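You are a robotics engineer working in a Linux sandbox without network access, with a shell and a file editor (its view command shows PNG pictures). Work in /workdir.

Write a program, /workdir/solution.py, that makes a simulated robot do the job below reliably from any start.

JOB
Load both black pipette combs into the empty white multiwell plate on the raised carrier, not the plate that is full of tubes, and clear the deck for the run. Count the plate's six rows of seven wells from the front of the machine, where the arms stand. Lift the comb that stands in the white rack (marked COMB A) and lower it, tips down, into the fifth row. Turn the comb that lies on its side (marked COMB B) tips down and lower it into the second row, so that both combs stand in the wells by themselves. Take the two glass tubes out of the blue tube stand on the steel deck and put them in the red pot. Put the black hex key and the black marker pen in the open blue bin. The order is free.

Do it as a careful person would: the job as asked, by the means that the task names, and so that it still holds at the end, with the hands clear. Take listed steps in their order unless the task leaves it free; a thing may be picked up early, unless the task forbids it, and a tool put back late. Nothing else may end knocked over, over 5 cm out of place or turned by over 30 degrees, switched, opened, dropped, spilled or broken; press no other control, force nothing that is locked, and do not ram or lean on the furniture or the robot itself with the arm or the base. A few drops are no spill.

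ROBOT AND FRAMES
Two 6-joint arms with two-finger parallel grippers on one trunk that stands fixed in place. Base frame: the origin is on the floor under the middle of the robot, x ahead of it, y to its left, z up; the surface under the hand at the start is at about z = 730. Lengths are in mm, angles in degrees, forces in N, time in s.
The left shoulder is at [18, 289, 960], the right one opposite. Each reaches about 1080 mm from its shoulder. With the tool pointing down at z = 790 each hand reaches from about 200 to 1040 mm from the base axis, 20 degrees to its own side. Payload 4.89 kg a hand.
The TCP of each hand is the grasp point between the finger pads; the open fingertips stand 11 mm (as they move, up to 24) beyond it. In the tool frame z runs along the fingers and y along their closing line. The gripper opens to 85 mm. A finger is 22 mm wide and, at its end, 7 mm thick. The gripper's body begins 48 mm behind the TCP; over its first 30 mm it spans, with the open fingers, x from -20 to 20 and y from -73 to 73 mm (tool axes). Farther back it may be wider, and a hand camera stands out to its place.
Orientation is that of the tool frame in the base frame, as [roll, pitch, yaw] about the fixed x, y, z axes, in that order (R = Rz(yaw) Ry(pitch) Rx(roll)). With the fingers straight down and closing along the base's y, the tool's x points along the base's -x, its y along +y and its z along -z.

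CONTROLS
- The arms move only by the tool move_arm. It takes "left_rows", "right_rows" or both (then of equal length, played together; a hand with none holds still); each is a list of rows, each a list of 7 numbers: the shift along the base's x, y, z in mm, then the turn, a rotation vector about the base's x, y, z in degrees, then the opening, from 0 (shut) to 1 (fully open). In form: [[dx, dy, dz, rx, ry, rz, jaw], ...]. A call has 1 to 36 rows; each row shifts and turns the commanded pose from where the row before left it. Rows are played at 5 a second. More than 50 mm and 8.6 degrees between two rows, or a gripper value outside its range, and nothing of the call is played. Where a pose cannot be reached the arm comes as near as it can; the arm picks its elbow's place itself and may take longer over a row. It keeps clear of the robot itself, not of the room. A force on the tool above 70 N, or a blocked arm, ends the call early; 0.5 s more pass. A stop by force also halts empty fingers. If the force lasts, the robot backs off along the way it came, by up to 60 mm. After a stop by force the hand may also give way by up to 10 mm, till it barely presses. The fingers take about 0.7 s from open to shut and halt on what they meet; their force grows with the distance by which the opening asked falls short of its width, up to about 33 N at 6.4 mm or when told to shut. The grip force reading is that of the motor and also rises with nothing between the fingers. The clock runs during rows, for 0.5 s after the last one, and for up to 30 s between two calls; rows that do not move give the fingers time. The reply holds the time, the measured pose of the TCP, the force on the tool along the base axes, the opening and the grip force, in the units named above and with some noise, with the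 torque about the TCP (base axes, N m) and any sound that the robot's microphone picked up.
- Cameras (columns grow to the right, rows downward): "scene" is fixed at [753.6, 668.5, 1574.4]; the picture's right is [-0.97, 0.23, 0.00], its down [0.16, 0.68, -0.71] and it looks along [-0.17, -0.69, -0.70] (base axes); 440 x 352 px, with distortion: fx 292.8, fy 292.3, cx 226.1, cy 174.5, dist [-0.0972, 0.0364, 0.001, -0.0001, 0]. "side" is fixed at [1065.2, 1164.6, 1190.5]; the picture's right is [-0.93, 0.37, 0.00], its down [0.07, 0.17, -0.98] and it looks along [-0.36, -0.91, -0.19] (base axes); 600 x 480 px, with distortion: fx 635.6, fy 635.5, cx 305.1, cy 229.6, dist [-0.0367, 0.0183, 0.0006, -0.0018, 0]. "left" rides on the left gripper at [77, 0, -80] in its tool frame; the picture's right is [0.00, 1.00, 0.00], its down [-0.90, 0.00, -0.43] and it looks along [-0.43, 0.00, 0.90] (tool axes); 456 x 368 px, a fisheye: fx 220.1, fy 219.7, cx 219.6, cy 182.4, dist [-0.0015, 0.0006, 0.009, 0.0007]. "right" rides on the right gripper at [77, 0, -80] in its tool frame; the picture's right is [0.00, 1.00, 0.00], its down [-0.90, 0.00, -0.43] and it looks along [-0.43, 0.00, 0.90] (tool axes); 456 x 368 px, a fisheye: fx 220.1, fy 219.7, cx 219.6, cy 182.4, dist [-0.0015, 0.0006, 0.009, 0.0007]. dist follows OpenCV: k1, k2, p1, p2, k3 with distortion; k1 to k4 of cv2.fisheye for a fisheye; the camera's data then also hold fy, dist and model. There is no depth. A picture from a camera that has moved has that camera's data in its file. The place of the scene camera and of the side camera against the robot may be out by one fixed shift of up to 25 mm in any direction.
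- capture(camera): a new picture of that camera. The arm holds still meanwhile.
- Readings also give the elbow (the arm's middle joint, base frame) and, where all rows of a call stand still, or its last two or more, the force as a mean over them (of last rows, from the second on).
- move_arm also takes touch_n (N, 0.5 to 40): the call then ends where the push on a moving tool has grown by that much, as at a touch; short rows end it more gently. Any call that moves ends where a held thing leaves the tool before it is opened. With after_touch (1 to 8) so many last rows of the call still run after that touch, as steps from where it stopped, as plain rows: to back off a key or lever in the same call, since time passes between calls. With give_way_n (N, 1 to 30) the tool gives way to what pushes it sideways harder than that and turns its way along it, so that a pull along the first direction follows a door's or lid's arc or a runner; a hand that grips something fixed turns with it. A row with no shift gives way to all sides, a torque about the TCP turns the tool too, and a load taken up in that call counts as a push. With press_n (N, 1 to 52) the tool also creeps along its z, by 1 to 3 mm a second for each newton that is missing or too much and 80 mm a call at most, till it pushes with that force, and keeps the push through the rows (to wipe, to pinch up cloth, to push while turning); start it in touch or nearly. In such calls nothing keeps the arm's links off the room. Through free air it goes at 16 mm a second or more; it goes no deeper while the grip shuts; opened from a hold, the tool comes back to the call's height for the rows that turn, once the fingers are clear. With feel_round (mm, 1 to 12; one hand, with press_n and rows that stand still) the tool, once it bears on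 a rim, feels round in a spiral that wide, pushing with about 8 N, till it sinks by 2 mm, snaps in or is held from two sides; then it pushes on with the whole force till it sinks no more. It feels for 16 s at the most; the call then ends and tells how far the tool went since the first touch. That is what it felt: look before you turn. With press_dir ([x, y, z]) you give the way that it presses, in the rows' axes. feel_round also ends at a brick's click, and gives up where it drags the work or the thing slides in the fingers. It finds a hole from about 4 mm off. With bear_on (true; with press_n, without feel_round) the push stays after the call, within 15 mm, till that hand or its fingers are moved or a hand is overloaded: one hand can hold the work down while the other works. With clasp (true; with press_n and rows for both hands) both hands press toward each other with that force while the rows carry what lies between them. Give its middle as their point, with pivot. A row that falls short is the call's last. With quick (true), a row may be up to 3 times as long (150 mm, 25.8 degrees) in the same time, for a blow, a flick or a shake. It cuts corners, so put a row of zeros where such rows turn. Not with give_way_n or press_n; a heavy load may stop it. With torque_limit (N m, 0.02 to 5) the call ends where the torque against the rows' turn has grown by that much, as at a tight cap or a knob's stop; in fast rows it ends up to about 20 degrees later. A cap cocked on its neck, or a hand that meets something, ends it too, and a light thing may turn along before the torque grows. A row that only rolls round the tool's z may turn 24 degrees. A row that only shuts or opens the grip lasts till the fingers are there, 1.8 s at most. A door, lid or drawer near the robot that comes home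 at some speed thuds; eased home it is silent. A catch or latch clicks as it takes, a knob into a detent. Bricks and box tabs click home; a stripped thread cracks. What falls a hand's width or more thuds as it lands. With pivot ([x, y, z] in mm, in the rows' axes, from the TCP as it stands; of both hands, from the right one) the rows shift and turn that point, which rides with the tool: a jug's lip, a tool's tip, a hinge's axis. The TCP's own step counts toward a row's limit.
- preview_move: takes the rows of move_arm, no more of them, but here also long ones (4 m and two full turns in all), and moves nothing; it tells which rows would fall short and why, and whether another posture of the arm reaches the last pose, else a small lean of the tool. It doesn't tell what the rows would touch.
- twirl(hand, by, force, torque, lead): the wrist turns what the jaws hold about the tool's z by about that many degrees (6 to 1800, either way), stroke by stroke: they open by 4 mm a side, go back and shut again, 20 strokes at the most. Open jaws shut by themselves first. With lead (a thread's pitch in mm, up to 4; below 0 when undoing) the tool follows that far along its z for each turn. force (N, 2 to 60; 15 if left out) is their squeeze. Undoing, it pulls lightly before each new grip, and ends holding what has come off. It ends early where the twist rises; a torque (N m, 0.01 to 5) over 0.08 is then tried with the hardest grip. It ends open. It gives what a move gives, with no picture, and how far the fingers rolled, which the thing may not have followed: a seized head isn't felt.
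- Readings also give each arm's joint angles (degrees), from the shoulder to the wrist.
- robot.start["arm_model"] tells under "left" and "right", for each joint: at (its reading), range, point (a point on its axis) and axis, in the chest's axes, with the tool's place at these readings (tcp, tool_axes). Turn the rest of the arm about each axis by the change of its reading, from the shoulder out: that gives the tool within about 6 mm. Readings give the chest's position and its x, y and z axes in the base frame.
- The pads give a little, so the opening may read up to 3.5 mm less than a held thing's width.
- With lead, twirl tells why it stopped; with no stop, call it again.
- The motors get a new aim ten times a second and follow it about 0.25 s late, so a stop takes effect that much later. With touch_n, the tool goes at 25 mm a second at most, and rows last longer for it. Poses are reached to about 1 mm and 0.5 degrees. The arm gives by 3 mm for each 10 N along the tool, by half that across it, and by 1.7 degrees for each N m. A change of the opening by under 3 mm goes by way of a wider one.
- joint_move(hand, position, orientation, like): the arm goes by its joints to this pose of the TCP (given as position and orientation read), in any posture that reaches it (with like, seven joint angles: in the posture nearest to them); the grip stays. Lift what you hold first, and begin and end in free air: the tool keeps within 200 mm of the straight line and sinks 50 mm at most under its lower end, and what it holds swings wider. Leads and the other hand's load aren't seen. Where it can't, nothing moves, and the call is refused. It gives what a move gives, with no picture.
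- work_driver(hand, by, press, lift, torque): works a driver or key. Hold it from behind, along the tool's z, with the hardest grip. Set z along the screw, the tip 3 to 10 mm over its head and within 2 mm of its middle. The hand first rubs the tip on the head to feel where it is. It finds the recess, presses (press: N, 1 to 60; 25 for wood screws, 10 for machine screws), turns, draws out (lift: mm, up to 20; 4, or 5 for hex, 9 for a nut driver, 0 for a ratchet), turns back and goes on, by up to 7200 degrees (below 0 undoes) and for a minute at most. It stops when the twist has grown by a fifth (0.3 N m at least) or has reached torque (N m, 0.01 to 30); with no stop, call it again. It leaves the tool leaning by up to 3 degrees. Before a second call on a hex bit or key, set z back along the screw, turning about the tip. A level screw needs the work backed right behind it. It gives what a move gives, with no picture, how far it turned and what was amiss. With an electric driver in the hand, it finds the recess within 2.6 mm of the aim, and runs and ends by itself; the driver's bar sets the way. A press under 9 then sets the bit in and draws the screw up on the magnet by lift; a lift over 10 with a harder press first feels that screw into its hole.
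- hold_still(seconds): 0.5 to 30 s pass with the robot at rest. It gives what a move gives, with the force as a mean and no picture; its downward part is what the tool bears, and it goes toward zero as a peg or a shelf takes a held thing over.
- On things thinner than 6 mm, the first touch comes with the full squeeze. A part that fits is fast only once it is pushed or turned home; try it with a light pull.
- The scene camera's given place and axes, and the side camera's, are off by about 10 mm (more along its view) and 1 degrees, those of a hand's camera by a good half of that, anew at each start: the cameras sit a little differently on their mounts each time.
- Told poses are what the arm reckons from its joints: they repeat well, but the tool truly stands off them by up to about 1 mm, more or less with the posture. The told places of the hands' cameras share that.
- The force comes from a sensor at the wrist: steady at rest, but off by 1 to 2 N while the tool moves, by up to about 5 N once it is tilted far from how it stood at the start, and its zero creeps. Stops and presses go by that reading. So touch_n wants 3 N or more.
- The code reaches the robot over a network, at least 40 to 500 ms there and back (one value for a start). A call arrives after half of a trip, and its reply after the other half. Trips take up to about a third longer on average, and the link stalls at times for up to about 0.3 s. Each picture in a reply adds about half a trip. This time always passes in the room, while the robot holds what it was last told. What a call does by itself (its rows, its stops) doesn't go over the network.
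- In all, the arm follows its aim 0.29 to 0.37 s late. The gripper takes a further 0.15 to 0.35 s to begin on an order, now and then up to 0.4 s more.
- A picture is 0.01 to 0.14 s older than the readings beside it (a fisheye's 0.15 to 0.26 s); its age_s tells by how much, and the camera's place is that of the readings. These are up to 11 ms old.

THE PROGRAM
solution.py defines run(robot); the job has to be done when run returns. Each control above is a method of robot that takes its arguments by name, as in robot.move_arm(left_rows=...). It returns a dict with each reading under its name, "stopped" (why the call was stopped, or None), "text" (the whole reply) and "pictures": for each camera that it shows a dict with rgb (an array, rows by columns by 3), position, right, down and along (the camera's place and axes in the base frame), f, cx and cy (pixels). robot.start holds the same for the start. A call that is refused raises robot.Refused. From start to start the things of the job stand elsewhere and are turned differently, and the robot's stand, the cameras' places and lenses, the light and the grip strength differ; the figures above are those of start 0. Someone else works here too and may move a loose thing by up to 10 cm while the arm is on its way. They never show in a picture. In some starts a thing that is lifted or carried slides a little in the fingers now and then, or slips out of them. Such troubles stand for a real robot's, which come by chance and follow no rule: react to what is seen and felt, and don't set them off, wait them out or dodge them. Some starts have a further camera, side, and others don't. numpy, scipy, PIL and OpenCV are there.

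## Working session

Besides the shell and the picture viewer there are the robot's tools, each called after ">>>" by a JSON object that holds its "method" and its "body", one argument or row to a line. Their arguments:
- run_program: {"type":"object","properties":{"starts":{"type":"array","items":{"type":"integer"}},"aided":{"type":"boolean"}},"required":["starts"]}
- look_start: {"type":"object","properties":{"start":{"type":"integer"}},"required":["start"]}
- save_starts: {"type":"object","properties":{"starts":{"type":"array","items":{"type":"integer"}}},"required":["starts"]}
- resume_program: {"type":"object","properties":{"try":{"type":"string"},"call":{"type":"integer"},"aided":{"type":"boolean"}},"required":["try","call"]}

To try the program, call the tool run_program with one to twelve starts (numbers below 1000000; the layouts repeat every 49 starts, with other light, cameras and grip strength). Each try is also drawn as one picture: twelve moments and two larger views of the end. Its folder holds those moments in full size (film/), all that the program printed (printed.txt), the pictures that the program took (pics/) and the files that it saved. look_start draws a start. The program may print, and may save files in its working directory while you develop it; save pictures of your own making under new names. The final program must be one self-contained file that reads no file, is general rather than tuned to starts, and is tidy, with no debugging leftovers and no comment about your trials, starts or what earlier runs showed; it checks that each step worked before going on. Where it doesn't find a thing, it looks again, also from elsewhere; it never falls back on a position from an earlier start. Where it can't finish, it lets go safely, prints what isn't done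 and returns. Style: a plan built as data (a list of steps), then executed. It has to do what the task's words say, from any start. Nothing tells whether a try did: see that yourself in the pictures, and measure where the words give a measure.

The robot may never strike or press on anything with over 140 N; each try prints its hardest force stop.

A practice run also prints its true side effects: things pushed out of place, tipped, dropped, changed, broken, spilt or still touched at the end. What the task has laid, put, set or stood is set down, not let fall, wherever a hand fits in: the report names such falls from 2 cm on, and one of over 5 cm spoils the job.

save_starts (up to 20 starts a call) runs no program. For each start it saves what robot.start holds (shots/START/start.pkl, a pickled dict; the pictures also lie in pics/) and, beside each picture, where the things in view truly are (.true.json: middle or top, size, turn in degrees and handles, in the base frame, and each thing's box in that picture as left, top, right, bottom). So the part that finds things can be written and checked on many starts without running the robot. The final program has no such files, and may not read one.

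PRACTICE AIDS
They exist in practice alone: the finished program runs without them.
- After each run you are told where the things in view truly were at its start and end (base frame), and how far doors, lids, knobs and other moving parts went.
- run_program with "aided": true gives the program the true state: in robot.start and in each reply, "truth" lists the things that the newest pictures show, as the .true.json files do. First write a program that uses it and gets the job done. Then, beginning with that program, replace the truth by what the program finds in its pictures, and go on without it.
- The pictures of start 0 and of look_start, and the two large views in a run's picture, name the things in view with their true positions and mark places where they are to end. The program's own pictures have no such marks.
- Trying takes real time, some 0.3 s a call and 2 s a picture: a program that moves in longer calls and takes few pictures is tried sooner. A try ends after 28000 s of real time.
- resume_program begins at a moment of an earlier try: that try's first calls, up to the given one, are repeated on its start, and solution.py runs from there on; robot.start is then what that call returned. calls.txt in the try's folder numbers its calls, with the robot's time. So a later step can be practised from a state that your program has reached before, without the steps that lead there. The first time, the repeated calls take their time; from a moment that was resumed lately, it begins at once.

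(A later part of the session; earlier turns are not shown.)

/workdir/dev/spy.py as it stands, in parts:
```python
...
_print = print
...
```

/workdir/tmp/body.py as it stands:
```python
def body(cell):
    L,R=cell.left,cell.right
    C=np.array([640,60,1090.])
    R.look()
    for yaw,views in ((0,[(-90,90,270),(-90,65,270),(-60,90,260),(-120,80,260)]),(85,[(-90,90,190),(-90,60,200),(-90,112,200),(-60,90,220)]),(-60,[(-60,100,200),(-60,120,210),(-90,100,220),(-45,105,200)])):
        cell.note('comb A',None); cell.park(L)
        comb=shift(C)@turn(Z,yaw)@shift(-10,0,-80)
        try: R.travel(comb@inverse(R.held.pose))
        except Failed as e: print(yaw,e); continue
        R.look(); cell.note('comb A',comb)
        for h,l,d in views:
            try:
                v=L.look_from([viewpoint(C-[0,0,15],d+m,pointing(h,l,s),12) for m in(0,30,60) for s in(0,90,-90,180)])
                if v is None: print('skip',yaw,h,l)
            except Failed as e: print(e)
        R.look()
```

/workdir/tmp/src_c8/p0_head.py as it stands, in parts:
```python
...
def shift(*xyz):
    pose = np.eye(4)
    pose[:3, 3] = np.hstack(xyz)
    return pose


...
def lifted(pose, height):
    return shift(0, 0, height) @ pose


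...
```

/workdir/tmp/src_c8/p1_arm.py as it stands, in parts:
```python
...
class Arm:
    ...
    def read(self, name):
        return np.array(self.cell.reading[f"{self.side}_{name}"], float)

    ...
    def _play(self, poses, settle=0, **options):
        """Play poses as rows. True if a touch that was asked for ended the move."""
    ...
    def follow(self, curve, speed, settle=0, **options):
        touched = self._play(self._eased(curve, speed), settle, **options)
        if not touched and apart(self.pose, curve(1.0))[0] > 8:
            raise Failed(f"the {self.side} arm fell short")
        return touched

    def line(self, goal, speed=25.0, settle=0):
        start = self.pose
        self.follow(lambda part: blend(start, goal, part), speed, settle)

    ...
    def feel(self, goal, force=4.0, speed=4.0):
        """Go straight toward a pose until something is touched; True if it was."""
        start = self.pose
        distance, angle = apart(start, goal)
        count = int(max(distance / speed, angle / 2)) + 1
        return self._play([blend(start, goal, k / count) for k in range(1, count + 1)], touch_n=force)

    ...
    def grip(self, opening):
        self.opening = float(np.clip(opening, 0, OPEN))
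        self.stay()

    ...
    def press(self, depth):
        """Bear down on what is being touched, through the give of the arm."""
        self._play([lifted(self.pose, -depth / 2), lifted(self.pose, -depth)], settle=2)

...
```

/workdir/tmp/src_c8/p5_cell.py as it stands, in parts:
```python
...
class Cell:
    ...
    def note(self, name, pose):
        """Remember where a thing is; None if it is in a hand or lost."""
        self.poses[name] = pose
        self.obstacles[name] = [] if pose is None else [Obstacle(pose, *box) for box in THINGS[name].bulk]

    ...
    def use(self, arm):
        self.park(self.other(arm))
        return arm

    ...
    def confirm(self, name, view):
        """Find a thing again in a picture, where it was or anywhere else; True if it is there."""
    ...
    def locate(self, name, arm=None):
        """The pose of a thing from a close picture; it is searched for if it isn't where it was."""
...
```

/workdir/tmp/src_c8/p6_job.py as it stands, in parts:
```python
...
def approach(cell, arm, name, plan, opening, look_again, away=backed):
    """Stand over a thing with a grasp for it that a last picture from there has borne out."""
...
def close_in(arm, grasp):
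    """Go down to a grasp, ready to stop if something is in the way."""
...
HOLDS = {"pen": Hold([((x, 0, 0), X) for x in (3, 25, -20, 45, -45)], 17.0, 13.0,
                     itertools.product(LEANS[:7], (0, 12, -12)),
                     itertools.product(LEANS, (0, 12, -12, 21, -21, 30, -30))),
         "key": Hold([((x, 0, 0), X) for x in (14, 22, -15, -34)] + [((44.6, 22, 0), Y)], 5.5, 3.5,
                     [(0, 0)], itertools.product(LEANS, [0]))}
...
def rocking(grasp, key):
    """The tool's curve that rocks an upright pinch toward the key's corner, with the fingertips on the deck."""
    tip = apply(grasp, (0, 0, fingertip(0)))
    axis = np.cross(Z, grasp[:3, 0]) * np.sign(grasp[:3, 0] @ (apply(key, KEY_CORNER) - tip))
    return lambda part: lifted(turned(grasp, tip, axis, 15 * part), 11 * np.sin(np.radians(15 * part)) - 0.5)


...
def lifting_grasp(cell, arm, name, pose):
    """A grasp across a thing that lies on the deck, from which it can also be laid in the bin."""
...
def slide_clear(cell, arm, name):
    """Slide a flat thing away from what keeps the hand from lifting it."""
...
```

>>> {"method": "run_program", "body": {
  "starts": [219,222,218,217],
  "aided": true
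}}

```text
start 219: the program ran to its end; ended at 338 s after 145 calls; force stops 0; side effects: none; picture: runs/033_start219/film.png
truly, at the start (base frame, mm): pipette comb middle [650.0, 340.0, 815.0], turned -90.0 degrees; left plate fifth row top [926.0, -183.0, 964.0], turned -90.0 degrees; pipette comb middle [915.0, 91.0, 751.0], turned -82.0 degrees; left plate second row top [835.0, -183.0, 964.0], turned -90.0 degrees; glass tube middle [650.0, -236.0, 788.0], turned -90.0 degrees; reject pot middle [430.0, -524.0, 773.0], turned 127.0 degrees; glass tube middle [650.0, -308.0, 788.0], turned -90.0 degrees; hex key middle [478.0, -128.0, 732.0], turned -105.0 degrees; parts bin middle [445.0, 145.0, 792.0], turned 102.0 degrees; marker pen middle [471.0, -282.0, 739.0], turned 106.0 degrees; glass tube middle [805.0, -378.0, 955.0], turned -90.0 degrees; glass tube middle [805.0, -350.0, 955.0], turned -90.0 degrees; glass tube middle [805.0, -407.0, 955.0], turned -90.0 degrees; glass tube middle [805.0, -435.0, 955.0], turned -90.0 degrees; glass tube middle [805.0, -464.0, 955.0], turned -90.0 degrees; glass tube middle [805.0, -492.0, 955.0], turned -90.0 degrees
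truly, at the end (base frame, mm): pipette comb middle [650.0, 340.0, 815.0], turned -90.0 degrees; left plate fifth row top [926.0, -183.0, 964.0], turned -90.0 degrees; pipette comb middle [915.0, 91.0, 751.0], turned -82.0 degrees; left plate second row top [835.0, -183.0, 964.0], turned -90.0 degrees; glass tube middle [650.0, -236.0, 788.0], turned -90.0 degrees; reject pot middle [430.0, -524.0, 773.0], turned 127.0 degrees; glass tube middle [650.0, -308.0, 788.0], turned -90.0 degrees; hex key middle [528.0, -146.0, 732.0], turned -115.0 degrees; parts bin middle [445.0, 145.0, 792.0], turned 102.0 degrees; marker pen middle [471.0, -282.0, 739.0], turned 106.0 degrees; blue tube stand middle [650.0, -310.0, 755.0], turned -90.0 degrees; lint-free wipe middle [675.0, 87.0, 731.0], its own corners [[602.0, 166.0, 731.0], [598.0, 18.0, 732.0], [745.0, 11.0, 731.0], [749.0, 158.0, 731.0]], 100% lying open; glass tube middle [805.0, -350.0, 955.0], turned -90.0 degrees; glass tube middle [805.0, -378.0, 955.0], turned -90.0 degrees; glass tube middle [836.0, -350.0, 955.0], turned -90.0 degrees; multiwell plate middle [881.0, -183.0, 989.0], turned -90.0 degrees
truly, parts that move: spray bottle trigger turns from 0 (shut) to 20 (open) degrees: -0 at the start, -0 to -0 on the way, -0 at the end; middle left machine door turns from 0 (shut) to 100 (open) degrees: 0 at the start, 0 to 0 on the way, 0 at the end; lift column slides from 0 (shut) to 120 (open) mm: -0 at the start, -0 to -0 on the way, -0 at the end
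open3.5 pre0 rock15 deep0.5: 6.3/g41/F6 r 5.7/g41/F8 b 5.7/g41/F10 up 5.7/g40/F-1 sh 5.7/g41/F-0
open3.5 pre0 rock8 deep0.5: 6.3/g41/F5 r 5.7/g41/F9 stopped in row 8 (right hand): the held 
open3.5 pre0 rock0 deep0: 6.3/g42/F5 up 6.3/g41/F-1 sh 6.3/g41/F-1
open4.8 pre0 rock15 deep0.5: 6.3/g7/F6 r 5.7/g7/F5 b 5.7/g6/F7 up 5.7/g7/F-1 sh 5.7/g6/F-1
open3.5 pre0 rock15 deep2.5: 6.3/g41/F5 r 0.0/g33/F23 b 0.0/g33/F38 the right arm fell short
open3.5 pre0 rock-15 deep0.5: 6.3/g41/F5 stopped in row 5 (right hand): the held 
open4.2 pre8 rock15 deep0.5: 6.3/g26/F6 r 3.3/g22/F13 b 0.0/g17/F25 the right arm fell short
open3.5 pre0 rock5 deep0.5: 6.3/g41/F5 stopped in row 6 (right hand): the held 
open3.5 pre0 rock11 deep2.5: 6.3/g41/F5 r 0.0/g33/F23 b 0.0/g33/F37 the right arm fell short
open0 pre0 rock0 deep0: 6.3/g42/F5 up 6.3/g41/F-0 sh 6.3/g41/F-0

start 222: the program ran to its end; ended at 107 s after 52 calls; force stops 0; side effects: none; picture: runs/033_start222/film.png
truly, at the start (base frame, mm): pipette comb middle [600.0, 340.0, 815.0], turned -90.0 degrees; left plate fifth row top [876.0, -183.0, 964.0], turned -90.0 degrees; pipette comb middle [865.0, 91.0, 751.0], turned -82.0 degrees; left plate second row top [785.0, -183.0, 964.0], turned -90.0 degrees; glass tube middle [600.0, -236.0, 788.0], turned -90.0 degrees; reject pot middle [441.0, -483.0, 773.0], turned 170.0 degrees; glass tube middle [600.0, -308.0, 788.0], turned -90.0 degrees; hex key middle [621.0, -83.0, 732.0], turned -142.0 degrees; parts bin middle [393.0, 91.0, 792.0], turned 173.0 degrees; marker pen middle [317.0, -116.0, 739.0], turned 103.0 degrees; glass tube middle [755.0, -350.0, 955.0], turned -90.0 degrees; glass tube middle [755.0, -378.0, 955.0], turned -90.0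 degrees; glass tube middle [755.0, -407.0, 955.0], turned -90.0 degrees; glass tube middle [786.0, -350.0, 955.0], turned -90.0 degrees; glass tube middle [755.0, -435.0, 955.0], turned -90.0 degrees; glass tube middle [786.0, -379.0, 955.0], turned -90.0 degrees
truly, at the end (base frame, mm): pipette comb middle [600.0, 340.0, 815.0], turned -90.0 degrees; left plate fifth row top [876.0, -183.0, 964.0], turned -90.0 degrees; pipette comb middle [865.0, 91.0, 751.0], turned -82.0 degrees; left plate second row top [785.0, -183.0, 964.0], turned -90.0 degrees; glass tube middle [600.0, -236.0, 788.0], turned -90.0 degrees; reject pot middle [441.0, -483.0, 773.0], turned 170.0 degrees; glass tube middle [600.0, -308.0, 788.0], turned -90.0 degrees; hex key middle [526.0, -50.0, 732.0], turned -130.0 degrees; parts bin middle [393.0, 91.0, 792.0], turned 173.0 degrees; marker pen middle [317.0, -116.0, 739.0], turned 103.0 degrees; lint-free wipe middle [625.0, 87.0, 731.0], its own corners [[552.0, 166.0, 731.0], [548.0, 18.0, 732.0], [695.0, 11.0, 731.0], [699.0, 158.0, 731.0]], 100% lying open; blue tube stand middle [600.0, -310.0, 755.0], turned -90.0 degrees; multiwell plate middle [831.0, -183.0, 989.0], turned -90.0 degrees; glass tube middle [755.0, -350.0, 955.0], turned -90.0 degrees; plate carrier middle [831.0, -309.0, 968.0], turned to 0.0 degrees (shut 0.0, open 180.0); glass tube middle [786.0, -350.0, 955.0], turned -90.0 degrees
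truly, parts that move: plate carrier turns from 0 (shut) to 180 (open) degrees: 0 at the start, 0 to 0 on the way, 0 at the end; lift column slides from 0 (shut) to 120 (open) mm: -0 at the start, -0 to -0 on the way, -0 at the end
open3.5 pre0 rock15 deep0.5: 3.6/g0/F5 r 4.1/g0/F8 b 4.1/g0/F7
open3.5 pre0 rock8 deep0.5:  no room for the hand at the key
open3.5 pre0 rock0 deep0:  no room for the hand at the key
open4.8 pre0 rock15 deep0.5:  no room for the hand at the key
open3.5 pre0 rock15 deep2.5:  no room for the hand at the key
open3.5 pre0 rock-15 deep0.5:  no room for the hand at the key
open4.2 pre8 rock15 deep0.5:  no room for the hand at the key
open3.5 pre0 rock5 deep0.5:  no room for the hand at the key
open3.5 pre0 rock11 deep2.5:  no room for the hand at the key
open0 pre0 rock0 deep0:  no room for the hand at the key

start 218: the program ran to its end; ended at 281 s after 140 calls; force stops 0; side effects: none; picture: runs/033_start218/film.png
truly, at the start (base frame, mm): pipette comb middle [650.0, 390.0, 815.0], turned -90.0 degrees; left plate fifth row top [926.0, -133.0, 964.0], turned -90.0 degrees; pipette comb middle [915.0, 141.0, 751.0], turned -82.0 degrees; left plate second row top [835.0, -133.0, 964.0], turned -90.0 degrees; glass tube middle [650.0, -186.0, 788.0], turned -90.0 degrees; reject pot middle [447.0, -490.0, 773.0], turned -139.0 degrees; glass tube middle [650.0, -258.0, 788.0], turned -90.0 degrees; hex key middle [560.0, 49.0, 732.0], turned 93.0 degrees; parts bin middle [417.0, 233.0, 792.0], turned 5.0 degrees; marker pen middle [409.0, -164.0, 739.0], turned -66.0 degrees; glass tube middle [805.0, -300.0, 955.0], turned -90.0 degrees; glass tube middle [805.0, -328.0, 955.0], turned -90.0 degrees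; glass tube middle [805.0, -357.0, 955.0], turned -90.0 degrees; glass tube middle [805.0, -385.0, 955.0], turned -90.0 degrees; glass tube middle [836.0, -300.0, 955.0], turned -90.0 degrees; glass tube middle [836.0, -329.0, 955.0], turned -90.0 degrees
truly, at the end (base frame, mm): pipette comb middle [650.0, 390.0, 815.0], turned -90.0 degrees; left plate fifth row top [926.0, -133.0, 964.0], turned -90.0 degrees; pipette comb middle [915.0, 141.0, 751.0], turned -82.0 degrees; left plate second row top [835.0, -133.0, 964.0], turned -90.0 degrees; glass tube middle [650.0, -186.0, 788.0], turned -90.0 degrees; reject pot middle [447.0, -490.0, 773.0], turned -139.0 degrees; glass tube middle [650.0, -258.0, 788.0], turned -90.0 degrees; hex key middle [545.0, 49.0, 732.0], turned 88.0 degrees; parts bin middle [417.0, 233.0, 792.0], turned 5.0 degrees; marker pen middle [409.0, -164.0, 739.0], turned -66.0 degrees; lint-free wipe middle [675.0, 137.0, 731.0], its own corners [[602.0, 216.0, 731.0], [598.0, 68.0, 732.0], [745.0, 61.0, 731.0], [749.0, 208.0, 731.0]], 100% lying open; blue tube stand middle [650.0, -260.0, 755.0], turned -90.0 degrees; multiwell plate middle [881.0, -133.0, 989.0], turned -90.0 degrees
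truly, parts that move: lift column slides from 0 (shut) to 120 (open) mm: -0 at the start, -0 to -0 on the way, -0 at the end
open3.5 pre0 rock15 deep0.5: 6.5/g22/F5 r 5.7/g22/F6 b 5.7/g22/F6 up 5.7/g22/F-1 sh 5.7/g22/F-0
open3.5 pre0 rock8 deep0.5: 6.5/g22/F5 r 5.7/g21/F6 b 5.7/g21/F8 up 5.7/g22/F-0 sh 5.7/g22/F0
open3.5 pre0 rock0 deep0: 6.5/g23/F5 up 6.5/g22/F-1 sh 6.5/g23/F0
open4.8 pre0 rock15 deep0.5: 6.5/g4/F5 r 6.5/g4/F7 b 6.5/g4/F6 up 6.5/g4/F0 sh 6.5/g4/F0
open3.5 pre0 rock15 deep2.5:  the key is no longer there
open3.5 pre0 rock-15 deep0.5: 6.5/g23/F5 r 0.0/g14/F15 b 0.0/g14/F23 the right arm fell short
open4.2 pre8 rock15 deep0.5: 6.5/g6/F5 r 5.7/g6/F6 b 5.7/g6/F7 up 5.7/g6/F-1 sh 5.7/g6/F0
open3.5 pre0 rock5 deep0.5: 6.5/g23/F5 r 6.1/g22/F7 b 4.6/g20/F13 the right arm fell short
open3.5 pre0 rock11 deep2.5: 6.5/g23/F5 r 5.7/g22/F11 b 5.7/g22/F14 up 5.7/g22/F0 sh 5.7/g22/F0
open0 pre0 rock0 deep0: 6.5/g22/F5 up 6.5/g23/F-0 sh 6.5/g22/F0

start 217: the program ran to its end; ended at 326 s after 140 calls; force stops 0; side effects: none; picture: runs/033_start217/film.png
truly, at the start (base frame, mm): pipette comb middle [600.0, 340.0, 815.0], turned -90.0 degrees; left plate fifth row top [876.0, -183.0, 964.0], turned -90.0 degrees; pipette comb middle [865.0, 91.0, 751.0], turned -82.0 degrees; left plate second row top [786.0, -183.0, 964.0], turned -90.0 degrees; glass tube middle [600.0, -236.0, 788.0], turned -90.0 degrees; reject pot middle [385.0, -173.0, 773.0], turned 145.0 degrees; glass tube middle [600.0, -308.0, 788.0], turned -90.0 degrees; hex key middle [478.0, -301.0, 732.0], turned -30.0 degrees; parts bin middle [410.0, 200.0, 792.0], turned 0.0 degrees; marker pen middle [347.0, 0.0, 739.0], turned 140.0 degrees; glass tube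 middle [755.0, -350.0, 955.0], turned -90.0 degrees; glass tube middle [755.0, -378.0, 955.0], turned -90.0 degrees; glass tube middle [786.0, -350.0, 955.0], turned -90.0 degrees; glass tube middle [755.0, -407.0, 955.0], turned -90.0 degrees; multiwell plate middle [831.0, -183.0, 989.0], turned -90.0 degrees; glass tube middle [786.0, -378.0, 955.0], turned -90.0 degrees
truly, at the end (base frame, mm): pipette comb middle [600.0, 340.0, 815.0], turned -90.0 degrees; left plate fifth row top [876.0, -183.0, 964.0], turned -90.0 degrees; pipette comb middle [865.0, 91.0, 751.0], turned -82.0 degrees; left plate second row top [786.0, -183.0, 964.0], turned -90.0 degrees; glass tube middle [600.0, -236.0, 788.0], turned -90.0 degrees; reject pot middle [385.0, -173.0, 773.0], turned 145.0 degrees; glass tube middle [600.0, -308.0, 788.0], turned -90.0 degrees; hex key middle [481.0, -296.0, 732.0], turned -36.0 degrees; parts bin middle [410.0, 200.0, 792.0], turned 0.0 degrees; marker pen middle [347.0, 0.0, 739.0], turned 140.0 degrees; blue tube stand middle [600.0, -310.0, 755.0], turned -90.0 degrees; glass tube middle [755.0, -350.0, 955.0], turned -90.0 degrees; glass tube middle [755.0, -378.0, 955.0], turned -90.0 degrees; glass tube middle [755.0, -407.0, 955.0], turned -90.0 degrees; glass tube middle [755.0, -435.0, 955.0], turned -90.0 degrees; glass tube middle [786.0, -350.0, 955.0], turned -90.0 degrees
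truly, parts that move: spray bottle trigger turns from 0 (shut) to 20 (open) degrees: -0 at the start, -0 to -0 on the way, -0 at the end; lift column slides from 0 (shut) to 120 (open) mm: -0 at the start, -0 to -0 on the way, -0 at the end
open3.5 pre0 rock15 deep0.5: 6.5/g40/F6 r 5.4/g39/F9 b 5.4/g40/F11 up 5.4/g40/F0 sh 5.4/g39/F-0
open3.5 pre0 rock8 deep0.5: 6.5/g41/F7 r 5.4/g40/F9 b 3.1/g37/F19 the right arm fell short
open3.5 pre0 rock0 deep0: 6.5/g41/F6 up 6.5/g42/F-0 sh 6.5/g41/F0
open4.8 pre0 rock15 deep0.5: 6.5/g8/F6 r 6.5/g8/F9 b 6.1/g8/F11 up 6.1/g7/F-0 sh 6.1/g8/F0
open3.5 pre0 rock15 deep2.5: 6.5/g41/F9 r 5.4/g41/F14 b 5.4/g40/F22 up 5.4/g41/F-1 sh 5.4/g40/F-0
open3.5 pre0 rock-15 deep0.5: 6.5/g41/F6 stopped in row 6 (right hand): the held 
open4.2 pre8 rock15 deep0.5: 6.5/g17/F6 r 5.4/g16/F9 b 5.4/g16/F11 up 5.4/g16/F-0 sh 5.4/g16/F0
open3.5 pre0 rock5 deep0.5: 6.5/g41/F6 r 6.1/g41/F9 b 5.4/g40/F14 up 5.4/g41/F-1 sh 5.4/g41/F1
open3.5 pre0 rock11 deep2.5: 6.5/g41/F6 r 6.5/g41/F14 b 6.5/g41/F19 the right arm fell short
open0 pre0 rock0 deep0: 6.5/g41/F7 up 6.5/g42/F-0 sh 6.5/g41/F0
```

```bash
cd /workdir && for r in runs/0*; do if [ -f $r/trace.txt ] && ! grep -q seat_key $r/trace.txt && grep -qE "gap(6\.[0-9]|5\.[0-9]) g[0-9]{1,2}\.[0-9]" $r/trace.txt; then echo "== $r"; grep -E "gap(6\.[0-9]|5\.[0-9]) g([4-9]|[1-9][0-9])\.|left the tool|^## .*key" $r/trace.txt | sed -E 's/ t[0-9]+ . / /; s/-> \[[^ ]* [^ ]* ([^ ]*)\]/z\1/; s/ T\[[^]]*\]//; s/F\[[^]]*\]//; s/stopped in row/row/; s/attempt\///' | cut -c1-120 | head -16; fi; done 2>/dev/null | head -220
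```

```text
== runs/012_start0
93 stow/take/grip n3 z756.9  gap5.4 g31.3
94 stow/carry n8 z854.4  gap5.4 g31.1
95 stow/over/travel n19 z982.3  gap5.4 g30.5
96 stow/over/travel n7 z912.1  gap5.4 g30.9
98 stow/over/trim n4 z912.5  gap5.4 g31.0
99 stow/lower/line n12 z776.3  gap5.1 g30.5
100 stow/lower/feel n13 z760.8  gap5.4 g30.2 STOP row 12 (right hand): the force on the tool changed by as mu
## done: hex key into the bin
== runs/012_start5
93 stow/take/grip n3 z754.2  gap6.4 g40.1
94 stow/carry n8 z854.0  gap6.4 g40.6
95 stow/over/travel n13 z939.8  gap0.0 g30.9 STOP row 11 (right hand): the held thing left the tool; the comm heard=thud
## hex key into the bin: it slipped out of the fingers
## hex key into the bin: the key is no longer there
## hex key into the bin: no room for the hand at the key
171 load_comb/take_standing/carry n13 z984.6  gap0.0 g24.9 STOP row 12 (right hand): the held thing left the tool; the c
## not done: hex key into the bin; comb A into the fifth row; comb B into the second row
== runs/013_start1
95 _plain_run/stow/take/grip n3 z754.4  gap6.4 g39.5
96 _plain_run/stow/carry n8 z853.8  gap6.4 g39.3
97 _plain_run/stow/over/travel n36 z871.0  gap0.0 g30.9 STOP row 9 (right hand): the held thing left the tool; the comma
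## hex key into the bin SLIP [538.0, -100.0, 871.0] row 9 (right hand): the held thing left the tool; the commanded pose
== runs/013_start2
96 _plain_run/stow/take/grip n3 z754.4  gap6.5 g36.1
97 _plain_run/stow/carry n8 z854.0  gap6.5 g36.1
98 _plain_run/stow/over/travel n34 z980.1  gap6.5 g36.3
99 _plain_run/stow/over/travel n7 z909.1  gap6.5 g36.1
101 _plain_run/stow/over/trim n4 z910.1  gap6.5 g36.1
102 _plain_run/stow/over/trim n4 z908.6  gap6.5 g36.8
103 _plain_run/stow/lower/line n12 z883.7  gap0.0 g27.3 STOP row 5 (right hand): the held thing left the tool; the comma
## hex key into the bin SLIP [348.0, 183.0, 884.0] row 5 (right hand): the held thing left the tool; the commanded pose 
== runs/013_start4
## hex key into the bin: the fingers missed the key
105 _plain_run/stow/take/grip n3 z754.1  gap6.4 g36.6
106 _plain_run/stow/carry n8 z854.4  gap0.0 g30.6 STOP row 8 (right hand): the held thing left the tool; the comma heard
## hex key into the bin SLIP [573.0, -127.0, 854.0] row 8 (right hand): the held thing left the tool; the commanded pose
== runs/013_start6
96 _plain_run/stow/take/grip n3 z756.4  gap5.9 g33.0
97 _plain_run/stow/carry n8 z851.3  gap5.9 g33.3
98 _plain_run/stow/over/travel n5 z921.2  gap5.9 g32.6
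99 _plain_run/stow/over/travel n26 z981.9  gap5.9 g32.6
100 _plain_run/stow/over/travel n7 z911.6  gap5.9 g32.9
102 _plain_run/stow/over/travel n5 z912.0  gap5.9 g33.3
104 _plain_run/stow/lower/line n12 z775.4  gap5.9 g33.3
105 _plain_run/stow/lower/feel n13 z760.2  gap5.9 g33.1 STOP row 13 (right hand): the force on the tool changed by as mu
## done: hex key into the bin
== runs/013_start8
98 _plain_run/stow/take/grip n3 z756.3  gap6.5 g21.8
99 _plain_run/stow/carry n8 z846.2  gap6.5 g21.7
100 _plain_run/stow/over/travel n32 z1061.2  gap6.5 g21.8
101 _plain_run/stow/over/travel n10 z911.1  gap6.5 g22.0
103 _plain_run/stow/over/trim n4 z911.9  gap6.5 g21.8
104 _plain_run/stow/lower/line n12 z774.8  gap6.5 g22.0
105 _plain_run/stow/lower/feel n13 z760.3  gap6.5 g21.4 STOP row 13 (right hand): the force on the tool changed by as mu
## done: hex key into the bin
== runs/014_start4
7 body/rows n3 z754.3  gap6.4 g36.1
8 body/line n4 z765.6  gap6.4 g36.6
9 body/rows n16 z765.9  gap6.4 g36.4
11 body/line n3 z768.8  gap6.4 g36.2
13 body/line n5 z754.6  gap6.4 g36.0
23 body/rows n3 z754.1  gap6.4 g35.8
24 body/line n4 z764.2  gap6.4 g36.4
25 body/rows n16 z764.5  gap6.4 g36.7
27 body/line n3 z768.3  gap6.4 g36.4
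29 body/line n5 z754.2  gap6.4 g36.1
39 body/rows n6 z754.1  gap6.4 g36.1
40 body/line n4 z764.8  gap6.4 g36.1
41 body/rows n16 z764.6  gap6.4 g36.1
43 body/line n3 z768.3  gap6.4 g36.2
45 body/line n5 z754.5  gap6.4 g36.2
55 body/rows n6 z754.3  gap6.4 g36.6
== runs/015_start4
7 body/grip n3 z753.9  gap6.4 g37.1
8 body/line n8 z851.0  gap6.4 g36.7
9 body/line n13 z892.9  gap6.4 g36.3
10 body/line n12 z854.0  gap6.4 g36.6
12 body/line n12 z894.3  gap6.4 g35.7
13 body/line n13 z853.6  gap6.4 g36.5
15 body/line n7 z762.1  gap6.4 g36.7
16 body/feel n8 z754.2  gap6.4 g36.2 STOP row 8 (right hand): the force on the tool changed by as muc
26 body/grip n3 z754.3  gap6.4 g5.7
27 body/line n7 z850.5  gap6.4 g5.8
28 body/line n13 z894.1  gap6.4 g6.7
29 body/line n13 z854.3  gap6.4 g6.5
31 body/line n12 z894.4  gap6.4 g5.9
32 body/line n12 z854.4  gap6.4 g6.1
34 body/line n7 z762.8  gap6.4 g6.1
35 body/feel n8 z754.3  gap6.4 g6.1 STOP row 8 (right hand): the force on the tool changed by as muc
== runs/018_start1
100 stow/take/grip/stay n3 z754.2  gap6.4 g24.0
101 stow/carry n8 z850.9  gap6.4 g23.6
102 stow/over/travel n36 z958.6  gap6.4 g23.8
103 stow/over/travel n7 z979.0  gap6.4 g23.2
104 stow/over/travel n7 z908.9  gap6.4 g23.9
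106 stow/over/trim n4 z908.8  gap6.4 g23.5
107 stow/lower/feel n28 z769.2  gap6.4 g23.9
108 stow/lower/feel n11 z758.3  gap6.4 g23.9 STOP row 10 (right hand): the force on the tool changed by as mu
## done: hex key into the bin
136 load_comb/take_standing/carry n14 z954.2  gap0.0 g33.2 STOP row 10 (right hand): the held thing left the tool; the c
182 load_comb/take_lying/carry n36 z817.3  gap0.0 g32.3 STOP row 18 (left hand): the held thing left the tool; the comma
== runs/018_start2
101 stow/take/grip/stay n3 z754.4  gap6.5 g11.6
102 stow/carry n8 z850.7  gap3.5 g0.1 STOP row 8 (right hand): the held thing left the tool; the comma
## hex key into the bin: the key slipped out of the fingers
## hex key into the bin: the fingers missed the key
126 stow/take/grip/stay n3 z756.3  gap5.7 g11.3
127 stow/carry n8 z828.1  gap3.5 g0.1 STOP row 8 (right hand): the held thing left the tool; the comma
## hex key into the bin: the key slipped out of the fingers
145 stow/take/grip/stay n3 z756.8  gap5.7 g13.4
146 stow/carry n8 z841.6  gap2.7 g0.1 STOP row 8 (right hand): the held thing left the tool; the comma
## hex key into the bin: the key slipped out of the fingers
161 stow/take/grip/stay n3 z755.9  gap5.7 g11.5
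162 stow/carry n8 z850.5  gap5.1 g10.7
163 stow/over/travel n5 z880.2  gap5.1 g9.8
164 stow/over/travel n14 z981.2  gap5.1 g10.1
165 stow/over/travel n7 z910.6  gap5.1 g10.7
167 stow/over/trim n4 z910.4  gap5.1 g9.5
== runs/018_start5
100 stow/take/grip/stay n3 z753.8  gap6.4 g13.1
101 stow/carry n8 z802.9  gap2.9 g0.0 STOP row 6 (right hand): the held thing left the tool; the comma
## hex key into the bin: the key slipped out of the fingers
114 stow/take/grip/stay n3 z753.8  gap6.4 g16.3
115 stow/carry n8 z850.5  gap6.4 g15.9
116 stow/over/travel n13 z978.7  gap6.4 g15.7
117 stow/over/travel n7 z909.1  gap6.4 g16.0
119 stow/over/trim n4 z908.9  gap6.4 g16.2
120 stow/lower/feel n29 z769.1  gap6.4 g15.6
121 stow/lower/feel n11 z757.9  gap6.4 g16.4 STOP row 10 (right hand): the force on the tool changed by as mu
## done: hex key into the bin
== runs/018_start7
103 stow/take/grip/stay n3 z756.1  gap6.0 g15.2
104 stow/carry n8 z768.4  gap2.4 g0.1 STOP row 4 (right hand): the held thing left the tool; the comma
## hex key into the bin: the key slipped out of the fingers
## hex key into the bin: the fingers missed the key
129 stow/take/grip/stay n3 z754.2  gap6.4 g36.6
130 stow/carry n8 z850.7  gap6.4 g36.2
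131 stow/over/travel n14 z978.7  gap6.4 g36.2
132 stow/over/travel n7 z909.6  gap6.4 g36.3
134 stow/lower/feel n29 z770.3  gap6.4 g36.1
135 stow/lower/feel n11 z758.1  gap6.4 g36.7 STOP row 10 (right hand): the force on the tool changed by as mu
## done: hex key into the bin
148 stow/over/travel n14 z971.5  gap12.8 g0.0 STOP row 14 (right hand): the held thing left the tool; the comm heard=thu
== runs/020_start4
10 body/grip/stay n3 z754.1  gap6.4 g36.3
11 body/stay n3 z754.1  gap6.4 g36.0
15 body/grip/stay n3 z754.3  gap6.4 g5.4
16 body/stay n3 z754.3  gap6.4 g5.4
20 body/grip/stay n3 z754.4  gap6.4 g6.9
21 body/stay n3 z754.4  gap6.4 g7.5
47 body/grip/stay n3 z755.1  gap5.6 g35.5
55 body/line n4 z772.0  gap5.6 g36.3
63 body/feel n14 z755.4  gap5.6 g36.1 STOP row 14 (right hand): the force on the tool changed by as mu
73 body/grip/stay n3 z758.7  gap0.0 g29.0 STOP row 3 (right hand): the held thing left the tool; the comma
84 body/grip/stay n3 z758.6  gap0.0 g30.5 STOP row 3 (right hand): the held thing left the tool; the comma
95 body/grip/stay n3 z754.2  gap6.4 g27.1
103 body/line n5 z772.9  gap6.4 g27.3
111 body/feel n15 z754.4  gap6.4 g27.0 STOP row 15 (right hand): the force on the tool changed by as mu
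123 body/grip/stay n3 z754.4  gap6.1 g8.1
131 body/line n5 z773.0  gap6.1 g7.9
== runs/021_start4
9 body/grip/stay n3 z754.1  gap6.4 g6.8
11 body n15 z757.5  gap6.1 g6.6
13 body/line n5 z763.7  gap4.0 g0.2 STOP row 4 (right hand): the held thing left the tool; the comma
24 body/grip/stay n3 z754.2  gap6.4 g5.3
26 body n15 z756.6  gap5.6 g5.0
28 body/line n5 z776.1  gap5.6 g4.2
30 body/grip/stay n3 z776.1  gap5.6 g4.8
32 body/line n4 z796.9  gap5.6 g5.2
33 body/line n4 z776.2  gap5.6 g4.2
34 body/line n4 z796.9  gap5.6 g5.3
35 body/line n4 z776.2  gap5.6 g4.5
37 body/feel n16 z756.7  gap5.6 g4.7 STOP row 16 (right hand): the force on the tool changed by as mu
48 body/grip/stay n3 z754.2  gap6.4 g6.0
50 body n15 z756.6  gap5.6 g6.2
52 body/line n5 z776.3  gap5.6 g6.0
54 body/grip/stay n3 z776.2  gap5.6 g5.3
== runs/022_start4
10 body/grip/stay n3 z754.3  gap6.4 g7.0
11 body n8 z755.7  gap6.1 g6.9
13 body/line n5 z774.0  gap6.1 g6.1
14 body/line n4 z795.2  gap6.1 g7.4
15 body/line n4 z775.6  gap6.1 g6.5
17 body/feel n16 z756.0  gap5.6 g6.2 STOP row 16 (right hand): the force on the tool changed by as mu
27 body/grip/stay n3 z754.2  gap6.4 g6.9
28 body n11 z756.4  gap6.1 g7.1
30 body/line n5 z774.4  gap6.1 g6.4
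31 body/line n4 z796.0  gap6.1 g7.3
32 body/line n4 z776.9  gap6.1 g6.8
34 body/feel n16 z756.3  gap6.1 g7.1 STOP row 16 (right hand): the force on the tool changed by as mu
44 body/grip/stay n3 z754.0  gap6.4 g5.3
45 body n11 z756.2  gap5.6 g5.0
47 body n11 z754.2  gap5.6 g4.9
49 body/line n5 z772.8  gap5.6 g4.9
== runs/023_start4
9 body/grip/stay n3 z755.8  gap6.1 g11.9
10 body n11 z756.0  gap5.6 g10.7
12 body n11 z756.7  gap5.6 g10.2
14 body/line n5 z763.4  gap2.9 g0.1 STOP row 5 (right hand): the held thing left the tool; the comma
25 body/grip/stay n3 z755.8  gap6.4 g11.4
26 body n11 z756.5  gap6.4 g11.6
28 body n11 z755.6  gap6.4 g11.9
30 body/line n5 z772.2  gap6.1 g11.1
31 body/line n4 z795.9  gap6.1 g11.1
32 body/line n4 z775.7  gap6.1 g10.8
34 body/feel n16 z756.1  gap6.1 g10.6 STOP row 16 (right hand): the force on the tool changed by as mu
45 body/grip/stay n3 z756.4  gap6.1 g10.6
46 body n11 z755.2  gap6.1 g11.2
48 body n11 z756.5  gap6.1 g10.6
50 body/line n5 z772.8  gap6.1 g10.7
51 body/line n4 z796.6  gap6.1 g10.3
== runs/033_start217
10 body/grip/stay n3 z754.5  gap6.5 g40.3
11 body n10 z756.9  gap5.4 g39.4
12 body n10 z755.2  gap5.4 g40.0
13 body/line n5 z765.3  gap5.4 g40.1
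14 body n6 z765.8  gap5.4 g39.4
15 body/feel n7 z755.4  gap5.4 g39.7 STOP row 7 (right hand): the force on the tool changed by as muc
24 body/grip/stay n3 z754.3  gap6.5 g41.1
```

```bash
cd /workdir && cat > tmp/kb.py <<'E'

def body(cell):
    arm = cell.use(cell.right); hold = HOLDS['key']
    cell.locate('key', arm)
    st = lambda: f"{arm.gap:.1f}/g{float(arm.read('grasp_force')):.0f}"
    for opening in [4.8, 4.5, 5.1] * 4:
        out = f"open{opening}: "; key = cell.poses['key']
        try:
            try: lifting_grasp(cell, arm, 'key', cell.poses['key'])
            except Failed: slide_clear(cell, arm, 'key')
            grasp = approach(cell, arm, 'key', lambda p: lifting_grasp(cell, arm, 'key', p), hold.gap, lambda view: cell.confirm('key', view))
            close_in(arm, lifted(grasp, 6)); arm.feel(lifted(grasp, -5), 4.0, 1.0); touch = arm.pose; arm.press(2.5)
            key = cell.poses['key']
            arm.grip(opening); out += st(); edges = arm.gap
            curve = rocking(touch, key)
            for _ in range(3):
                arm.follow(curve, 10, settle=2); out += f' r{arm.gap}'
                arm.follow(lambda p: curve(1 - p), 10, settle=2); out += f' b{arm.gap}'
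                if arm.gap < edges - 0.5: break
            arm.grip(0); out += ' shut ' + st()
            if arm.gap > 4.8:
                arm.line(lifted(touch, 15), 20, settle=2); out += ' up ' + st()
                p = arm.pose
                arm._play([shift(12,12,0) @ p, shift(-12,-12,8) @ p, shift(12,-12,0) @ p, p], settle=2); out += ' sh ' + st()
                arm.feel(lifted(touch, -1), 4.0, 2.0)
            arm.grip(14); arm.line(lifted(touch, 60), 20)
        except Failed as e:
            out += ' ' + str(e)[:40]; arm.grip(14); arm.line(lifted(arm.pose, 60), 20); cell.note('key', key); cell.locate('key', arm)
        _print(out)
E
python3 dev/key.py tmp/kb.py 032_start219 032_start222 032_start218 032_start217 032_start224 032_start223
```

```text
(no output)
```

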